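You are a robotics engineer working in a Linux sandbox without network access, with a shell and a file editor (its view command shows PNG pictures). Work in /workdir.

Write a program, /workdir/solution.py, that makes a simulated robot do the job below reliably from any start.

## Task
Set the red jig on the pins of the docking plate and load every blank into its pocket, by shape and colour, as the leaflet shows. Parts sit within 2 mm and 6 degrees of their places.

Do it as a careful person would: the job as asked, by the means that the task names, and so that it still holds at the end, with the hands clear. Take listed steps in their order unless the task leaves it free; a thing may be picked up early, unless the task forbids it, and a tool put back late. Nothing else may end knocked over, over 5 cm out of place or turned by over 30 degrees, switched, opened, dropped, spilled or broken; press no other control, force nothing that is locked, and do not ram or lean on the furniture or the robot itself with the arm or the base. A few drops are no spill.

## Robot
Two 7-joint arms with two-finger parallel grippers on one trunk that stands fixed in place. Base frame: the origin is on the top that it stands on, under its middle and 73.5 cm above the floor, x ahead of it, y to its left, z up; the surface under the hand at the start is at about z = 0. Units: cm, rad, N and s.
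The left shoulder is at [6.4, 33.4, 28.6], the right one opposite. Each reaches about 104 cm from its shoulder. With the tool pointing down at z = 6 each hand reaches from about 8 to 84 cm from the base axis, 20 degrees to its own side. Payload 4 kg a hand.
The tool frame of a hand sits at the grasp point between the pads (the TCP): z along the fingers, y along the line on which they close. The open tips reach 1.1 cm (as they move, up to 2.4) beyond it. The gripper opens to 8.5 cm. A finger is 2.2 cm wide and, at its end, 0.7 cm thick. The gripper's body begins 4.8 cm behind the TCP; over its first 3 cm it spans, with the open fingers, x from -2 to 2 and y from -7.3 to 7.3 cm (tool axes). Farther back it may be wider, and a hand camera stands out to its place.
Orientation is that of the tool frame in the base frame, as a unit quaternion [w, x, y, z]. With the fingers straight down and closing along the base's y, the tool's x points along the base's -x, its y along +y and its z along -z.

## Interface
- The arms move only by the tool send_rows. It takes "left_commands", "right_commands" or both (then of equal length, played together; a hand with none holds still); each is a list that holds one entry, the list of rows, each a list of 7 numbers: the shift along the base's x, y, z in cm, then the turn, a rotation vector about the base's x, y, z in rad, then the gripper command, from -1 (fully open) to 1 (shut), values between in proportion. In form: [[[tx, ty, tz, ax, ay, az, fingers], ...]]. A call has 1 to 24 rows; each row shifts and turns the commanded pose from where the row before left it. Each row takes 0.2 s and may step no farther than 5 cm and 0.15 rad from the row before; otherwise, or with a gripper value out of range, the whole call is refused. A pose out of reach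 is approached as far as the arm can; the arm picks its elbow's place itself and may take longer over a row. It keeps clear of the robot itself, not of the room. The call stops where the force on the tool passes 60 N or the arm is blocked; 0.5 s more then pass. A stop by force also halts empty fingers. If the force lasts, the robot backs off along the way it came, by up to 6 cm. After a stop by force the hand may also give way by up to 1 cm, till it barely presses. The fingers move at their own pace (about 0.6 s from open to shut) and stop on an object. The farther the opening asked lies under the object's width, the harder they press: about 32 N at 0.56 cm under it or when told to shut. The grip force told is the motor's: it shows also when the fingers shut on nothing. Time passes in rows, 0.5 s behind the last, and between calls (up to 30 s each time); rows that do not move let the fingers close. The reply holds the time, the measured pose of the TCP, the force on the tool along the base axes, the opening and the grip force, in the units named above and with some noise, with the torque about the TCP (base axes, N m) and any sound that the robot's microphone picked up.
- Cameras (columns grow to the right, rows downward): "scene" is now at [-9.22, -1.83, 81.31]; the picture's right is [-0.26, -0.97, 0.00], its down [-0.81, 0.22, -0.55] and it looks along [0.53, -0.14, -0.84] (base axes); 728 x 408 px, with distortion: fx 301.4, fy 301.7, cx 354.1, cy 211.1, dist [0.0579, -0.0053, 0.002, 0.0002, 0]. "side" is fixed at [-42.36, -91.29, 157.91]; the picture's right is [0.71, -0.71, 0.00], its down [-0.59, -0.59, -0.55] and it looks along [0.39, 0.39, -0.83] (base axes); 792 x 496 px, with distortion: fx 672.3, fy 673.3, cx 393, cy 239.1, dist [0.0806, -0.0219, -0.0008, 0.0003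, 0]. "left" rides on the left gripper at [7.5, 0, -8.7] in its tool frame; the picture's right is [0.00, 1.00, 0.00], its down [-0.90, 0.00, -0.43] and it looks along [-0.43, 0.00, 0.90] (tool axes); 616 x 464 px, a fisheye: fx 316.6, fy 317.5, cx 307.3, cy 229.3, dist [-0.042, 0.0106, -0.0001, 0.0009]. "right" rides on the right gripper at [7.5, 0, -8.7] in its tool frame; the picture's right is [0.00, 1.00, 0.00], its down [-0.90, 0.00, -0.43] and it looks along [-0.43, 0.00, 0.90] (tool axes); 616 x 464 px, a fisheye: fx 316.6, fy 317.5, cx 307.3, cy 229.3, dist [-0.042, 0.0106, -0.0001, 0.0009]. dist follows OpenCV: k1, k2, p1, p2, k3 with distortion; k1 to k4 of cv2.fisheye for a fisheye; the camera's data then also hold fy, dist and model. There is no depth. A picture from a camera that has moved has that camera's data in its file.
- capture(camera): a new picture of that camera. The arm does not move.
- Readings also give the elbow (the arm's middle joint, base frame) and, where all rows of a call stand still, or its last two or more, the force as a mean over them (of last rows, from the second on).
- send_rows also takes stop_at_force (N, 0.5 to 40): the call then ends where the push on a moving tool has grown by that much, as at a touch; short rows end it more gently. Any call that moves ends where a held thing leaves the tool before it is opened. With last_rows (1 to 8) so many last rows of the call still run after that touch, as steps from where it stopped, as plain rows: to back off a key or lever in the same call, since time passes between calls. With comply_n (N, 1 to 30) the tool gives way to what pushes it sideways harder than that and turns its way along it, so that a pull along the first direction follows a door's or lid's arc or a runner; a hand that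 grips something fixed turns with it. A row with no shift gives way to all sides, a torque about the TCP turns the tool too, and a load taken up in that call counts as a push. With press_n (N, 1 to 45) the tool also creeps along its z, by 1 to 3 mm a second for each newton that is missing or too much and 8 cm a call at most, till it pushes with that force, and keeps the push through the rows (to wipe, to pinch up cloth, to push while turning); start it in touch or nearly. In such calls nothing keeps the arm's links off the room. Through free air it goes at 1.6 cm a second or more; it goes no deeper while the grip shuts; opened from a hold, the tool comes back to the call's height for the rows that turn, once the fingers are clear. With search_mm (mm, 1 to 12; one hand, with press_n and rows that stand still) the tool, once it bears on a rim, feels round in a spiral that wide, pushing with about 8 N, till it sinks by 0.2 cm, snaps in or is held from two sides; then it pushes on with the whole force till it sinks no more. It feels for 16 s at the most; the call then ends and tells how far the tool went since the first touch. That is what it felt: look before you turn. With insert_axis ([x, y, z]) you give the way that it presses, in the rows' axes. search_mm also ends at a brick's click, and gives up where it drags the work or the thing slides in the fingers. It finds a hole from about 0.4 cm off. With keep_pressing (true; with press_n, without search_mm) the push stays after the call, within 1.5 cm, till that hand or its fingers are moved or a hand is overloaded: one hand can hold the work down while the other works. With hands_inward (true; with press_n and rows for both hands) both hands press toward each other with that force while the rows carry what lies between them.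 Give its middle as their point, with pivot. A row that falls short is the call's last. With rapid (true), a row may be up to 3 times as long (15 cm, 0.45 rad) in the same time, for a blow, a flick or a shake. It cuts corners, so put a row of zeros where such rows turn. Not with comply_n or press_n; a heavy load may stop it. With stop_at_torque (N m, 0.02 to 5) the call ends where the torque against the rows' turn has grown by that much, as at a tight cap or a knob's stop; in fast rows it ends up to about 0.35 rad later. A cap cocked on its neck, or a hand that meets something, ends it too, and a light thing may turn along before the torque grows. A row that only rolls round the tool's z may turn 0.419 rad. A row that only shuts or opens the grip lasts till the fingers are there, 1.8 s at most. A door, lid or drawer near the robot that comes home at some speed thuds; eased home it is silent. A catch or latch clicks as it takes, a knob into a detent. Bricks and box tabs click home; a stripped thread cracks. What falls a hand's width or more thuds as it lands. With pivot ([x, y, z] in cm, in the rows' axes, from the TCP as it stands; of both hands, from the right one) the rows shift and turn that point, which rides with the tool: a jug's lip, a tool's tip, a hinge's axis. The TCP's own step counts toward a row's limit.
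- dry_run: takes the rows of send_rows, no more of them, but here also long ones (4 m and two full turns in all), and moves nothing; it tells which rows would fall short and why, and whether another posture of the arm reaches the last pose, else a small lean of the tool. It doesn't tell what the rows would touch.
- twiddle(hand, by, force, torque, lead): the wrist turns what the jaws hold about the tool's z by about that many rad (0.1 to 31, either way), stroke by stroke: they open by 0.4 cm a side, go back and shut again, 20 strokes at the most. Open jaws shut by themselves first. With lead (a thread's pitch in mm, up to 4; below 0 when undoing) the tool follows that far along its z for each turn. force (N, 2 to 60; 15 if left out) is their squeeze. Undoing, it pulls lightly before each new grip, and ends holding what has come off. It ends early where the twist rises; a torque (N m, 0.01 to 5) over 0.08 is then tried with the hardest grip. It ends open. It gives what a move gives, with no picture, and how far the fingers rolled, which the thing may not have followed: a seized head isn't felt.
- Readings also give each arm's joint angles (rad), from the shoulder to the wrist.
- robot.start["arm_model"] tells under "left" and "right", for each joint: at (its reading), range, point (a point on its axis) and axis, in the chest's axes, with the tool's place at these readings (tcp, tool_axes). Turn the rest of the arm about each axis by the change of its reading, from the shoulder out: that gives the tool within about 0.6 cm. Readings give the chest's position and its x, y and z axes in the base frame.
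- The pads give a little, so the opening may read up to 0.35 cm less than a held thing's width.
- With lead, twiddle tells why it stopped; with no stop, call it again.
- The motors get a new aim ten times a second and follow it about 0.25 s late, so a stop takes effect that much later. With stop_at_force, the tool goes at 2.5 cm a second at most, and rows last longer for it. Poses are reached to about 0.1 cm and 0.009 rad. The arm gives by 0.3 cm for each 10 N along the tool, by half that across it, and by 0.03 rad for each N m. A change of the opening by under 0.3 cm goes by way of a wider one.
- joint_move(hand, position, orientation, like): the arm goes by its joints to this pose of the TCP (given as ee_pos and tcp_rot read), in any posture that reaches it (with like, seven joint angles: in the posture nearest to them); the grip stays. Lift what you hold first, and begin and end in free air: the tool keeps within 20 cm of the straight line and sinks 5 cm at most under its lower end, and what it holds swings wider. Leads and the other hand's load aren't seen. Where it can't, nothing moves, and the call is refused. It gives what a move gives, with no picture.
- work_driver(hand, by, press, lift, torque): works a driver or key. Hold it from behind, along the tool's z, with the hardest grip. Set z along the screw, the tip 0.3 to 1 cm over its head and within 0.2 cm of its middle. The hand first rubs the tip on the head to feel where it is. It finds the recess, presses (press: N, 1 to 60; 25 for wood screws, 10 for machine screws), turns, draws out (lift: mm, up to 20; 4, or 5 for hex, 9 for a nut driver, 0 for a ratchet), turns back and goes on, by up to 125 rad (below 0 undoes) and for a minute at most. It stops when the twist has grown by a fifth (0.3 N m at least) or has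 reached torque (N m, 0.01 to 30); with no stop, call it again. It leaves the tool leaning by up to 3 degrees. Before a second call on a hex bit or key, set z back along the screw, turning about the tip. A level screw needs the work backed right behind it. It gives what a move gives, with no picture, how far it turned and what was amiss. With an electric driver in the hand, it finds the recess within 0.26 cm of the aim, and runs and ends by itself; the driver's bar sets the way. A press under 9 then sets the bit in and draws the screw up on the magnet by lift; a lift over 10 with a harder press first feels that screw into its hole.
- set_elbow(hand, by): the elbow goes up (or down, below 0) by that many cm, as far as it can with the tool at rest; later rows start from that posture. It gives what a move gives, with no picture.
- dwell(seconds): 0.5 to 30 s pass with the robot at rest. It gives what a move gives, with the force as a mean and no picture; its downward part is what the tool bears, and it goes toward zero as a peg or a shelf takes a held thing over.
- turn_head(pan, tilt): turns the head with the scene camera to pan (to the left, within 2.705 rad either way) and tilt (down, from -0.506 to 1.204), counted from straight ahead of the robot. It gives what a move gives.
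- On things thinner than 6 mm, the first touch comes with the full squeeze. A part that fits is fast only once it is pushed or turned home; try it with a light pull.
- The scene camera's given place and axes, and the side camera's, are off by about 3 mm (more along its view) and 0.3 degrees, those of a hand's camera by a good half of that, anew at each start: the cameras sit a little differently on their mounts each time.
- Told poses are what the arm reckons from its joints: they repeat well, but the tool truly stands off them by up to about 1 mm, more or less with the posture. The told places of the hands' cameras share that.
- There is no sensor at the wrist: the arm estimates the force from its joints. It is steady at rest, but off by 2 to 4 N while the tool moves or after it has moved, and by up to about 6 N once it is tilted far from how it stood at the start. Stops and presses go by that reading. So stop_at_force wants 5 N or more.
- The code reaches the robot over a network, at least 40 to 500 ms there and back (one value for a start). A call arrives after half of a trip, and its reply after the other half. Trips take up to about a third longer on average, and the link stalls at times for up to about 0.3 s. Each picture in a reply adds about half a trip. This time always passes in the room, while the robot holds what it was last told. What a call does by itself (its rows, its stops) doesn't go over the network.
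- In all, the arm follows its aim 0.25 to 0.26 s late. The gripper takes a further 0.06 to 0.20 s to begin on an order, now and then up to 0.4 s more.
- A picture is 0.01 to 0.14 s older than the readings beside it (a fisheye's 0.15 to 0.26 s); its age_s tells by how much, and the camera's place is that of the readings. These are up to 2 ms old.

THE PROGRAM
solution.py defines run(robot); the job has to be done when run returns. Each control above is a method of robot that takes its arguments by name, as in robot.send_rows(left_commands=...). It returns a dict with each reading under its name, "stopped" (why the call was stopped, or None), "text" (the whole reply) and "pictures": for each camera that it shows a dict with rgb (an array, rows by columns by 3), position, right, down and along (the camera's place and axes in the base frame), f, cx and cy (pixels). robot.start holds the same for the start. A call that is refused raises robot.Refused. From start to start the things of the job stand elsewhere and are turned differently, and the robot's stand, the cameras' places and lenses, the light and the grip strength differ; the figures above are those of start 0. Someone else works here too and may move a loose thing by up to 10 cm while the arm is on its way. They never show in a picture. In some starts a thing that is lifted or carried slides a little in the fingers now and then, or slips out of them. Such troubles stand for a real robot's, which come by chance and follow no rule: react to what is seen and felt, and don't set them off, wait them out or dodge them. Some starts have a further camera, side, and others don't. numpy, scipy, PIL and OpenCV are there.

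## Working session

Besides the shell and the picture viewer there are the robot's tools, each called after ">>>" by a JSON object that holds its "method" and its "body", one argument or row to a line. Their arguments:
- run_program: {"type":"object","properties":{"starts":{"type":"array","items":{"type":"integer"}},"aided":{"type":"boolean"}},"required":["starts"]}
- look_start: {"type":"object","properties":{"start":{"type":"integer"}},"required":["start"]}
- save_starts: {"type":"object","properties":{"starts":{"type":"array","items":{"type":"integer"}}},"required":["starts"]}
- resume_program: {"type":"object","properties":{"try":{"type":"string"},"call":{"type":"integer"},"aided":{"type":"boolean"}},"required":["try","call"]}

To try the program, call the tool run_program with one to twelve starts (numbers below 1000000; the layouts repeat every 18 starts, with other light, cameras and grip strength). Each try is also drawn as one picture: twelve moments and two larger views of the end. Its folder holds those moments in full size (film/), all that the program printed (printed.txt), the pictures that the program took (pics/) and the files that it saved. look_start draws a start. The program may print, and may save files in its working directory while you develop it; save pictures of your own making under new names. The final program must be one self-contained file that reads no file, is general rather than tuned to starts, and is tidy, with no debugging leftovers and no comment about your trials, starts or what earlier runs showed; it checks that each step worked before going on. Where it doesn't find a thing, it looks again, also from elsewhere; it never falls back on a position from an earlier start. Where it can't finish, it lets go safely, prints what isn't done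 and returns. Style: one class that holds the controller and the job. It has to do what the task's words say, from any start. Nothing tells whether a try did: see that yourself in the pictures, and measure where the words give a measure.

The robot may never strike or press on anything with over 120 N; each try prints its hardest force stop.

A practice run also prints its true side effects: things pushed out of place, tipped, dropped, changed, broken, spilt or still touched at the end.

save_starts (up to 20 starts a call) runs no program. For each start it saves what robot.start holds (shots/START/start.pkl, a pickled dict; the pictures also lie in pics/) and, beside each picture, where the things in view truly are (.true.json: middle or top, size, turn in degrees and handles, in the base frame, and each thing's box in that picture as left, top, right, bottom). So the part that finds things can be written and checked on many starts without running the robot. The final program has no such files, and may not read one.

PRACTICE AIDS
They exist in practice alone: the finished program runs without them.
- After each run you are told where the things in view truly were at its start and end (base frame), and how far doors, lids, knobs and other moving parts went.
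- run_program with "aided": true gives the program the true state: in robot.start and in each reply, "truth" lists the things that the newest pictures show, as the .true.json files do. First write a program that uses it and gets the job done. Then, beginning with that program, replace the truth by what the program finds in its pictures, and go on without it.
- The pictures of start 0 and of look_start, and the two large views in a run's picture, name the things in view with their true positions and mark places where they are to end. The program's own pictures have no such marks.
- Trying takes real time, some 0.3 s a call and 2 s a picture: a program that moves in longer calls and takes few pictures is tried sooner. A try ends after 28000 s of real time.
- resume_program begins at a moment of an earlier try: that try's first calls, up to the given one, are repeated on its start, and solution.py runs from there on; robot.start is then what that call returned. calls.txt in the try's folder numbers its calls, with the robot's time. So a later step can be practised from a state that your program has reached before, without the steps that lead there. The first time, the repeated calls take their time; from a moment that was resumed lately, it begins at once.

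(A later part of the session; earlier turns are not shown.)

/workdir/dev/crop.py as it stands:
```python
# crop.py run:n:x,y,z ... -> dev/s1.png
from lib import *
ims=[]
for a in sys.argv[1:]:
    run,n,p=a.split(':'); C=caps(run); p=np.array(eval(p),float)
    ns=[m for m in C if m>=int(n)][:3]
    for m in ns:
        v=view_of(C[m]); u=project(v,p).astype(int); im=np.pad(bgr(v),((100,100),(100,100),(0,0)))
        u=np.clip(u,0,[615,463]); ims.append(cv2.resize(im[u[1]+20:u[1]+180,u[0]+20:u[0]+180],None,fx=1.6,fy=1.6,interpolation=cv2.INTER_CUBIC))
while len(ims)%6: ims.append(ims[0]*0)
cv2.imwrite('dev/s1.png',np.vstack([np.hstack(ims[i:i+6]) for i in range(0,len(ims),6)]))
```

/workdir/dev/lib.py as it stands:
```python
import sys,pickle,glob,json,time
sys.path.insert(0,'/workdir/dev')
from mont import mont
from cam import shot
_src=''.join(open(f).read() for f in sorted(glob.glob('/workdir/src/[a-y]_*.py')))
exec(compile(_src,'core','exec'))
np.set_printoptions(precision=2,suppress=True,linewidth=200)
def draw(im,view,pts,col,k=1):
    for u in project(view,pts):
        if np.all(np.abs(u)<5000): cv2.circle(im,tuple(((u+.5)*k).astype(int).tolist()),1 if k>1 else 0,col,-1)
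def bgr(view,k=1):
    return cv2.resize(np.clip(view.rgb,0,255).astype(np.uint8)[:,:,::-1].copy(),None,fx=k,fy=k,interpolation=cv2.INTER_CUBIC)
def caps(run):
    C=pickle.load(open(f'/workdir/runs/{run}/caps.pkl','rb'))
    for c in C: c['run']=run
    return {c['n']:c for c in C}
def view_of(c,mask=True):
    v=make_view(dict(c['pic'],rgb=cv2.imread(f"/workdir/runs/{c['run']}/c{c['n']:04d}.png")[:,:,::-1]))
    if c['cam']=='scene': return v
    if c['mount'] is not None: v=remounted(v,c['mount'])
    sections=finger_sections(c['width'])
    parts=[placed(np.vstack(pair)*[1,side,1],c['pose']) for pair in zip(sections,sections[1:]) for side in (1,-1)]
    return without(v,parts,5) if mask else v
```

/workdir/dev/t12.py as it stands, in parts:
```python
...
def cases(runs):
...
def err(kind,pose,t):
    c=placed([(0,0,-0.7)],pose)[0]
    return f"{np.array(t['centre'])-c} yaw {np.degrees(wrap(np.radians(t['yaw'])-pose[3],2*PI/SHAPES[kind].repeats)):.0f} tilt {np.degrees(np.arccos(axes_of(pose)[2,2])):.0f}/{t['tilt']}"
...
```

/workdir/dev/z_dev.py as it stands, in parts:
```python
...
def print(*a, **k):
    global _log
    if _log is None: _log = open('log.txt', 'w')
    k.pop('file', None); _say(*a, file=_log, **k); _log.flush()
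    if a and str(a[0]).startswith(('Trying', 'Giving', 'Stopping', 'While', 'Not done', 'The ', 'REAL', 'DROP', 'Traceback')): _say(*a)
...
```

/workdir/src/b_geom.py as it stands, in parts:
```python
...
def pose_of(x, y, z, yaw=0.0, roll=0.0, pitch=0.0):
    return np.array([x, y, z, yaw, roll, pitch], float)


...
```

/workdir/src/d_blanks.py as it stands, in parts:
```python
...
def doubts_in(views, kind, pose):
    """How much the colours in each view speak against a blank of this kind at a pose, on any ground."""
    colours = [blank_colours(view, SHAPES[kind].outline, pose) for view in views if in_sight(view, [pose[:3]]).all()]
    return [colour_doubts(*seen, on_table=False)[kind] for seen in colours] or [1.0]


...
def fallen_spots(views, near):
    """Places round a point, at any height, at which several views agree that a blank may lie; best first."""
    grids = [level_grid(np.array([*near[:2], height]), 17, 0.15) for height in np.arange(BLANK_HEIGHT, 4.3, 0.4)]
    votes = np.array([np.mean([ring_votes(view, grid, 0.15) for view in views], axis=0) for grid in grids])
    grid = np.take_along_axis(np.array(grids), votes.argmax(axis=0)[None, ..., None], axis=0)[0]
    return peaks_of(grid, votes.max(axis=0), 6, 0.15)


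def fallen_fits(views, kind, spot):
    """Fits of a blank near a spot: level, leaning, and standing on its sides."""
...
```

```bash
cd /workdir; cat > dev/t18.py <<'E'
# all fits near the truth on stood-up cases
from t12 import *
for run,n,kind,near,views,known,t,c in cases(sys.argv[1:]):
    if t['tilt']<30 or np.hypot(*(np.array(t['centre'][:2])-near[:2]))>10: continue
    S=fallen_spots(views,near)
    d=[np.linalg.norm(s[:2]-t['centre'][:2]) for s in S]; i=int(np.argmin(d))
    print(run,n,kind,t['centre'],t['yaw'],t['tilt'],'rank',i,S[i]-t['centre'],'doubt',np.round(doubts_in(views,kind,pose_of(*S[i])),2))
    F=[(f.closeness*min(f.count/80,1),f) for f in fallen_fits(views,kind,S[i])]
    for sc,f in sorted(F,key=lambda p:-p[0])[:3]: print('    %.2f cnt %d doubt %.2f'%(sc,f.count,min(doubts_in(views,kind,f.pose))),f.pose,err(kind,f.pose,t),flush=True)
E
(python dev/t18.py 013_start10 013_start11 013_start14 > dev/a.out 2>&1 &); python dev/t18.py 013_start13 013_start15 > dev/b.out 2>&1; sleep 20; cat dev/a.out dev/b.out
```

```text
013_start10 69 white [48.4, -20.2, 1.9] -125.0 90 rank 2 [-0.15 -0.15  0.7 ] doubt [0. 0. 0.]
    0.73 cnt 181 doubt 0.00 [ 48.92 -20.59   1.89   5.67  -0.     1.57] [ 0.05 -0.01  0.01] yaw -90 tilt 90/90
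    0.73 cnt 179 doubt 0.00 [ 48.92 -20.59   1.91   5.67  -0.     1.57] [ 0.05 -0.01 -0.01] yaw -90 tilt 90/90
    0.65 cnt 160 doubt 0.00 [ 48.92 -20.59   1.93   5.68  -3.14   1.57] [ 0.06 -0.   -0.03] yaw -90 tilt 90/90
013_start10 344 white [41.3, 12.5, 2.5] -88.0 180 rank 3 [-0.07  0.12  0.9 ] doubt [0. 0. 0.]
    0.74 cnt 167 doubt 0.00 [41.27 12.53  3.21  1.61 -0.01  0.01] [ 0.03 -0.03 -0.01] yaw 180 tilt 0/180
    0.74 cnt 167 doubt 0.00 [41.27 12.53  3.21  1.61 -0.    0.01] [ 0.03 -0.03 -0.01] yaw -180 tilt 0/180
    0.74 cnt 166 doubt 0.00 [41.27 12.53  3.21  1.61  0.    0.  ] [ 0.03 -0.03 -0.01] yaw 180 tilt 0/180
013_start10 508 white [44.6, -12.3, 0.7] -101.0 180 rank 3 [-0.01  0.08  1.1 ] doubt [0. 0. 0.]
    0.75 cnt 179 doubt 0.00 [ 44.54 -12.38   1.34   4.53   0.01  -0.  ] [0.05 0.09 0.06] yaw -0 tilt 1/180
    0.75 cnt 180 doubt 0.00 [ 44.54 -12.38   1.35   4.53   0.01  -0.  ] [0.05 0.09 0.05] yaw -1 tilt 1/180
    0.75 cnt 180 doubt 0.00 [ 44.54 -12.39   1.34   4.53   0.01  -0.  ] [0.05 0.09 0.06] yaw -1 tilt 1/180
013_start10 559 blue [44.4, -32.9, 1.4] -106.0 90 rank 2 [ 0.14 -0.05  0.  ] doubt [0. 0. 0.]
    0.67 cnt 133 doubt 0.00 [ 45.07 -33.13   1.39   6.    -1.57   1.57] [0.   0.03 0.01] yaw -30 tilt 90/90
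    0.66 cnt 131 doubt 0.00 [ 45.07 -33.13   1.41   6.    -1.57   1.57] [ 0.    0.03 -0.01] yaw -30 tilt 90/90
    0.43 cnt 92 doubt 0.00 [ 44.63 -32.72   1.67   0.7   -0.18   0.22] [-0.2   0.01  0.4 ] yaw -26 tilt 16/90
013_start10 606 yellow [40.8, -7.4, 2.2] -5.0 90 rank 14 [-0.16 -0.13 -0.  ] doubt [0. 0. 0.]
    0.68 cnt 132 doubt 0.00 [40.77 -6.69  2.29  1.5  -1.57  1.57] [ 0.08 -0.01 -0.09] yaw 29 tilt 90/90
    0.67 cnt 131 doubt 0.00 [40.77 -6.69  2.27  1.5  -1.57  1.57] [ 0.08 -0.01 -0.07] yaw 29 tilt 90/90
    0.67 cnt 128 doubt 0.00 [40.76 -6.69  2.26  1.5  -1.57  1.57] [ 0.08 -0.01 -0.06] yaw 29 tilt 90/90
013_start10 656 gold [32.9, -13.9, 1.4] 17.0 90 rank 9 [ 0.02 -0.18  0.  ] doubt [0. 0. 0.]
    0.72 cnt 138 doubt 0.00 [ 32.68 -13.37   1.38   1.86  -0.     1.58] [0.02 0.14 0.01] yaw 0 tilt 90/90
    0.71 cnt 138 doubt 0.00 [ 32.68 -13.37   1.41   1.86  -0.     1.58] [ 0.02  0.14 -0.01] yaw 0 tilt 90/90
    0.50 cnt 96 doubt 0.00 [ 32.96 -13.61   2.83   1.85  -0.     1.54] [-0.26  0.39 -1.41] yaw 1 tilt 88/90
013_start10 704 black [32.6, -9.5, 1.4] 14.0 90 rank 10 [-0.19  0.06  0.  ] doubt [0. 0. 0.]
    0.49 cnt 80 doubt 0.00 [32.58 -9.45  1.73  0.   -0.02  0.21] [ 0.17 -0.03  0.36] yaw -1 tilt 12/90
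    0.41 cnt 71 doubt 0.00 [32.49 -9.48  1.63  0.   -0.    0.  ] [ 0.11 -0.01  0.47] yaw -1 tilt 0/90
    0.40 cnt 69 doubt 0.00 [32.46 -9.42  1.61  0.   -0.15 -0.07] [0.1  0.03 0.48] yaw -1 tilt 9/90
013_start10 725 black [32.6, -9.5, 1.4] 14.0 90 rank 8 [-0.15  0.11  0.  ] doubt [0. 0. 0.]
    0.42 cnt 66 doubt 0.00 [34.13 -8.12  2.48  4.72 -0.    1.57] [-1.52 -2.08 -1.08] yaw -1 tilt 90/90
    0.42 cnt 75 doubt 0.00 [32.5  -9.43  1.65  0.   -0.   -0.  ] [ 0.1  -0.07  0.45] yaw -1 tilt 0/90
    0.39 cnt 71 doubt 0.00 [32.51 -9.31  1.57  0.   -0.33 -0.02] [0.07 0.04 0.49] yaw -1 tilt 19/90
Traceback (most recent call last):
  File "/workdir/dev/t18.py", line 3, in <module>
    for run,n,kind,near,views,known,t,c in cases(sys.argv[1:]):
                                           ~~~~~^^^^^^^^^^^^^^
  File "/workdir/dev/t12.py", line 17, in cases
    yield run,n,kind,near,views,J.solids(),T[0],c
                                           ~^^^
IndexError: list index out of range
013_start13 78 white [39.0, -23.4, 1.9] -170.0 90 rank 6 [-0.04 -0.14  0.3 ] doubt [0. 0. 0.]
    0.73 cnt 161 doubt 0.00 [ 38.9  -22.77   1.81   1.74  -3.14   1.57] [-0.01  0.07  0.09] yaw 90 tilt 90/90
    0.72 cnt 160 doubt 0.00 [ 38.9  -22.77   1.8    1.74  -3.14   1.57] [-0.01  0.06  0.1 ] yaw 91 tilt 90/90
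    0.72 cnt 161 doubt 0.00 [ 38.9  -22.77   1.83   1.74  -3.14   1.57] [-0.01  0.07  0.07] yaw 90 tilt 90/90
013_start13 116 white [45.0, -23.3, 1.9] -176.0 90 rank 3 [-0.18 -0.09  0.3 ] doubt [0. 0. 0.]
    0.72 cnt 145 doubt 0.00 [ 45.06 -24.13   1.78   4.79   0.01   1.57] [-0.01  0.13  0.12] yaw -91 tilt 90/90
    0.71 cnt 144 doubt 0.00 [ 45.06 -24.13   1.79   4.79   0.01   1.57] [-0.01  0.13  0.11] yaw -91 tilt 90/90
    0.66 cnt 146 doubt 0.00 [ 45.06 -24.14   1.82   4.8   -3.14   1.57] [0.   0.14 0.08] yaw -91 tilt 90/90
013_start13 150 white [45.6, -4.1, 2.5] -169.0 180 rank 5 [ 0.13 -0.14  0.9 ] doubt [0. 0. 0.]
    0.68 cnt 171 doubt 0.00 [45.66 -4.24  3.13  3.34 -0.01  0.01] [-0.06  0.13  0.07] yaw -0 tilt 1/180
    0.64 cnt 155 doubt 0.00 [45.65 -4.24  3.09  6.48  0.01 -0.01] [-0.06  0.13  0.11] yaw 180 tilt 1/180
    0.62 cnt 158 doubt 0.00 [45.63 -4.28  3.04  3.34 -0.05  0.05] [-0.06  0.14  0.16] yaw -1 tilt 4/180
013_start13 472 white [45.2, -10.2, 0.7] 92.0 180 rank 5 [-0.05 -0.22  0.7 ] doubt [0. 0. 0.]
    0.67 cnt 159 doubt 0.00 [ 45.2  -10.29   1.25   1.61  -0.02  -0.  ] [-0.02  0.09  0.15] yaw 0 tilt 1/180
    0.67 cnt 159 doubt 0.00 [ 45.2  -10.29   1.25   1.61  -0.02  -0.  ] [-0.02  0.08  0.15] yaw 0 tilt 1/180
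    0.67 cnt 159 doubt 0.00 [ 45.2  -10.29   1.25   1.61  -0.03  -0.01] [-0.02  0.08  0.15] yaw 0 tilt 2/180
013_start13 535 blue [44.4, -26.8, 1.4] 69.0 90 rank 4 [ 0.23 -0.12  0.  ] doubt [0. 0. 0.]
    0.74 cnt 142 doubt 0.00 [ 43.8  -26.66   1.37   2.79  -1.57   1.57] [-0.06  0.11  0.03] yaw 29 tilt 90/90
    0.74 cnt 143 doubt 0.00 [ 43.8  -26.66   1.35   2.79  -1.57   1.57] [-0.06  0.11  0.05] yaw 29 tilt 90/90
    0.35 cnt 78 doubt 0.00 [ 44.63 -26.73   1.43   0.63  -0.1    0.06] [-0.23  0.01  0.66] yaw -27 tilt 7/90
013_start13 610 blue [47.1, -16.9, 1.4] 11.0 90 rank 2 [0.06 0.05 0.  ] doubt [0. 0. 0.]
    0.71 cnt 113 doubt 0.00 [ 47.27 -17.61   1.34   4.91  -1.57   1.57] [-0.03  0.03  0.06] yaw 30 tilt 90/90
    0.69 cnt 111 doubt 0.00 [ 47.28 -17.61   1.36   4.92  -1.57   1.57] [-0.04  0.02  0.04] yaw 29 tilt 90/90
    0.29 cnt 74 doubt 0.00 [ 47.05 -16.91   1.35   0.58  -0.     0.  ] [0.05 0.01 0.75] yaw -22 tilt 0/90
013_start13 659 gold [31.2, -9.9, 1.4] 0.0 90 rank 10 [-0.03  0.09  0.  ] doubt [0. 0. 0.]
    0.41 cnt 96 doubt 0.00 [31.04 -9.86  0.64  0.    0.56  0.16] [ 0.27 -0.4   1.35] yaw 0 tilt 33/90
    0.32 cnt 67 doubt 0.00 [31.29 -8.12  1.13  1.55  0.    1.58] [-0.08 -1.08  0.26] yaw 1 tilt 90/90
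    0.31 cnt 71 doubt 0.00 [31.27 -9.46  1.27  0.   -0.32  0.12] [ 0.01 -0.22  0.79] yaw 0 tilt 20/90
013_start13 915 beech [44.1, -17.7, 1.3] 19.0 90 rank 3 [-0.21  0.15  0.9 ] doubt [1. 1. 1.]
    0.54 cnt 114 doubt 0.00 [ 43.75 -18.66   1.23   5.03  -1.57   1.57] [0.57 0.29 0.07] yaw 91 tilt 90/90
    0.51 cnt 109 doubt 0.23 [ 43.34 -17.34   1.27   1.89   1.57   1.57] [0.54 0.3  0.03] yaw -90 tilt 90/90
    0.48 cnt 108 doubt 0.25 [ 43.96 -17.12   1.46   1.89   1.58   1.57] [-0.08  0.09 -0.16] yaw -89 tilt 90/90
013_start13 964 beech [39.2, -20.5, 1.8] 43.0 90 rank 0 [ 0.08 -0.09 -0.4 ] doubt [0.72 1.   1.  ]
    0.86 cnt 180 doubt 0.00 [ 39.68 -21.15   1.69   5.4   -3.15   1.58] [-0.04  0.11  0.11] yaw 94 tilt 90/90
    0.83 cnt 187 doubt 0.00 [ 38.81 -20.08   1.72   2.25  -3.13   1.57] [-0.05  0.13  0.07] yaw -86 tilt 90/90
    0.41 cnt 85 doubt 0.01 [ 39.27 -19.68   1.36   2.24  -1.56   1.57] [-0.51 -0.27  0.44] yaw -85 tilt 90/90
013_start13 1226 white [38.3, 17.1, 2.5] -149.0 180 rank 5 [ 0.11 -0.07  0.9 ] doubt [0. 0. 0.]
    0.67 cnt 154 doubt 0.00 [38.31 17.05  3.1   3.69 -0.    0.02] [-0.01  0.04  0.1 ] yaw -0 tilt 1/180
    0.66 cnt 155 doubt 0.00 [38.31 17.05  3.12  6.83  0.02 -0.01] [-0.01  0.03  0.08] yaw 180 tilt 1/180
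    0.66 cnt 154 doubt 0.00 [38.31 17.05  3.11  3.69 -0.01  0.01] [-0.01  0.04  0.09] yaw -0 tilt 1/180
013_start15 90 white [38.9, -58.2, 1.9] 4.0 90 rank 2 [ 0.11 -0.05  0.7 ] doubt [0. 0. 0.]
    0.79 cnt 195 doubt 0.00 [ 38.98 -57.44   1.89   1.65   0.     1.57] [-0.13 -0.06  0.01] yaw -91 tilt 90/90
    0.78 cnt 196 doubt 0.00 [ 38.98 -57.44   1.88   1.65   0.     1.57] [-0.13 -0.07  0.03] yaw -91 tilt 90/90
    0.65 cnt 170 doubt 0.00 [ 38.98 -57.43   1.9    1.66  -3.14   1.57] [-0.14 -0.07 -0.  ] yaw -91 tilt 90/90
013_start15 160 white [36.0, -42.7, 1.9] -4.0 90 rank 4 [0.25 0.02 0.7 ] doubt [0. 0. 0.]
    0.79 cnt 181 doubt 0.00 [ 36.05 -43.38   1.92   4.65  -3.14   1.57] [-0.1  -0.02 -0.02] yaw 90 tilt 90/90
    0.79 cnt 178 doubt 0.00 [ 36.05 -43.38   1.94   4.65  -3.14   1.57] [-0.1  -0.02 -0.04] yaw 90 tilt 90/90
    0.75 cnt 163 doubt 0.00 [ 36.15 -41.98   1.91   1.5    0.     1.57] [-0.1  -0.02 -0.01] yaw -90 tilt 90/90
013_start15 224 white [15.3, -9.7, 1.9] -54.0 90 rank 5 [ 0.13 -0.16  0.3 ] doubt [0. 0. 0.]
    0.88 cnt 185 doubt 0.00 [ 14.8  -10.09   1.92   3.77  -3.16   1.57] [-0.07 -0.03 -0.02] yaw 90 tilt 90/90
    0.87 cnt 187 doubt 0.00 [ 14.8  -10.09   1.93   3.77  -3.16   1.57] [-0.07 -0.02 -0.03] yaw 90 tilt 90/90
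    0.77 cnt 160 doubt 0.00 [ 14.8  -10.1    1.9    3.77  -0.02   1.57] [-0.07 -0.02  0.  ] yaw 90 tilt 90/90
013_start15 279 blue [48.8, -46.3, 1.4] 8.0 90 rank 2 [0.02 0.22 0.  ] doubt [0. 0. 0.]
    0.80 cnt 170 doubt 0.00 [ 48.96 -46.84   1.39   4.86  -1.57   1.57] [-0.05 -0.15  0.01] yaw 30 tilt 90/90
    0.80 cnt 159 doubt 0.00 [ 48.76 -45.55   1.37   1.72  -1.57   1.57] [-0.06 -0.06  0.03] yaw 30 tilt 90/90
    0.38 cnt 82 doubt 0.00 [ 49.03 -46.05   1.51   0.78  -0.13   0.25] [-0.17 -0.06  0.57] yaw 23 tilt 16/90
013_start15 362 yellow [23.2, -52.2, 1.4] -11.0 90 rank 1 [0.25 1.4  0.8 ] doubt [1. 1. 1.]
    0.87 cnt 159 doubt 1.00 [ 23.13 -52.87   1.33   4.53  -1.57   1.57] [-0.06 -0.02  0.07] yaw 29 tilt 90/90
    0.86 cnt 181 doubt 1.00 [ 23.36 -51.62   1.3    1.39  -1.58   1.57] [-0.04  0.11  0.1 ] yaw 30 tilt 90/90
    0.55 cnt 104 doubt 1.00 [ 23.16 -52.37   1.78   4.54  -1.57   1.57] [-0.08 -0.52 -0.38] yaw 29 tilt 90/90
013_start15 646 beech [36.4, -33.9, 1.8] -158.0 90 rank 4 [ 0.12  0.23 -0.4 ] doubt [1.   0.52 0.56]
    0.88 cnt 191 doubt 0.00 [ 35.81 -34.08   1.73   3.53  -3.15   1.58] [-0.06 -0.08  0.07] yaw -0 tilt 90/90
    0.82 cnt 185 doubt 0.46 [ 37.09 -33.56   1.67   0.38  -3.14   1.57] [-0.04 -0.08  0.12] yaw 180 tilt 90/90
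    0.53 cnt 118 doubt 0.00 [ 36.02 -34.6    1.29   3.53   1.56   1.57] [-0.26  0.43  0.51] yaw -0 tilt 90/90
013_start15 696 beech [47.2, -38.5, 1.3] -168.0 90 rank 0 [0.28 0.02 0.5 ] doubt [1. 1. 1.]
    0.90 cnt 198 doubt 0.00 [ 47.37 -39.12   1.23   4.92  -1.57   1.57] [-0.03 -0.07  0.07] yaw -90 tilt 90/90
    0.90 cnt 198 doubt 0.00 [ 47.38 -39.12   1.24   4.92  -1.57   1.57] [-0.03 -0.06  0.06] yaw -90 tilt 90/90
    0.86 cnt 191 doubt 0.69 [ 47.09 -37.76   1.22   1.78   1.57   1.57] [-0.04 -0.05  0.08] yaw 90 tilt 90/90
```

```bash
cd /workdir; sed -i 's/            yield run,n,kind,near,views,J.solids(),T\[0\],c/            if T: yield run,n,kind,near,views,J.solids(),T[0],c/' dev/t12.py; python dev/crop.py 013_start15:362:23.2,-52.2,1.4 013_start15:696:47.2,-38.5,1.3 013_start13:915:44.1,-17.7,1.3 013_start13:659:31.2,-9.9,1.4 013_start10:704:32.6,-9.5,1.4 013_start10:606:40.8,-7.4,2.2
```

```text
(no output)
```

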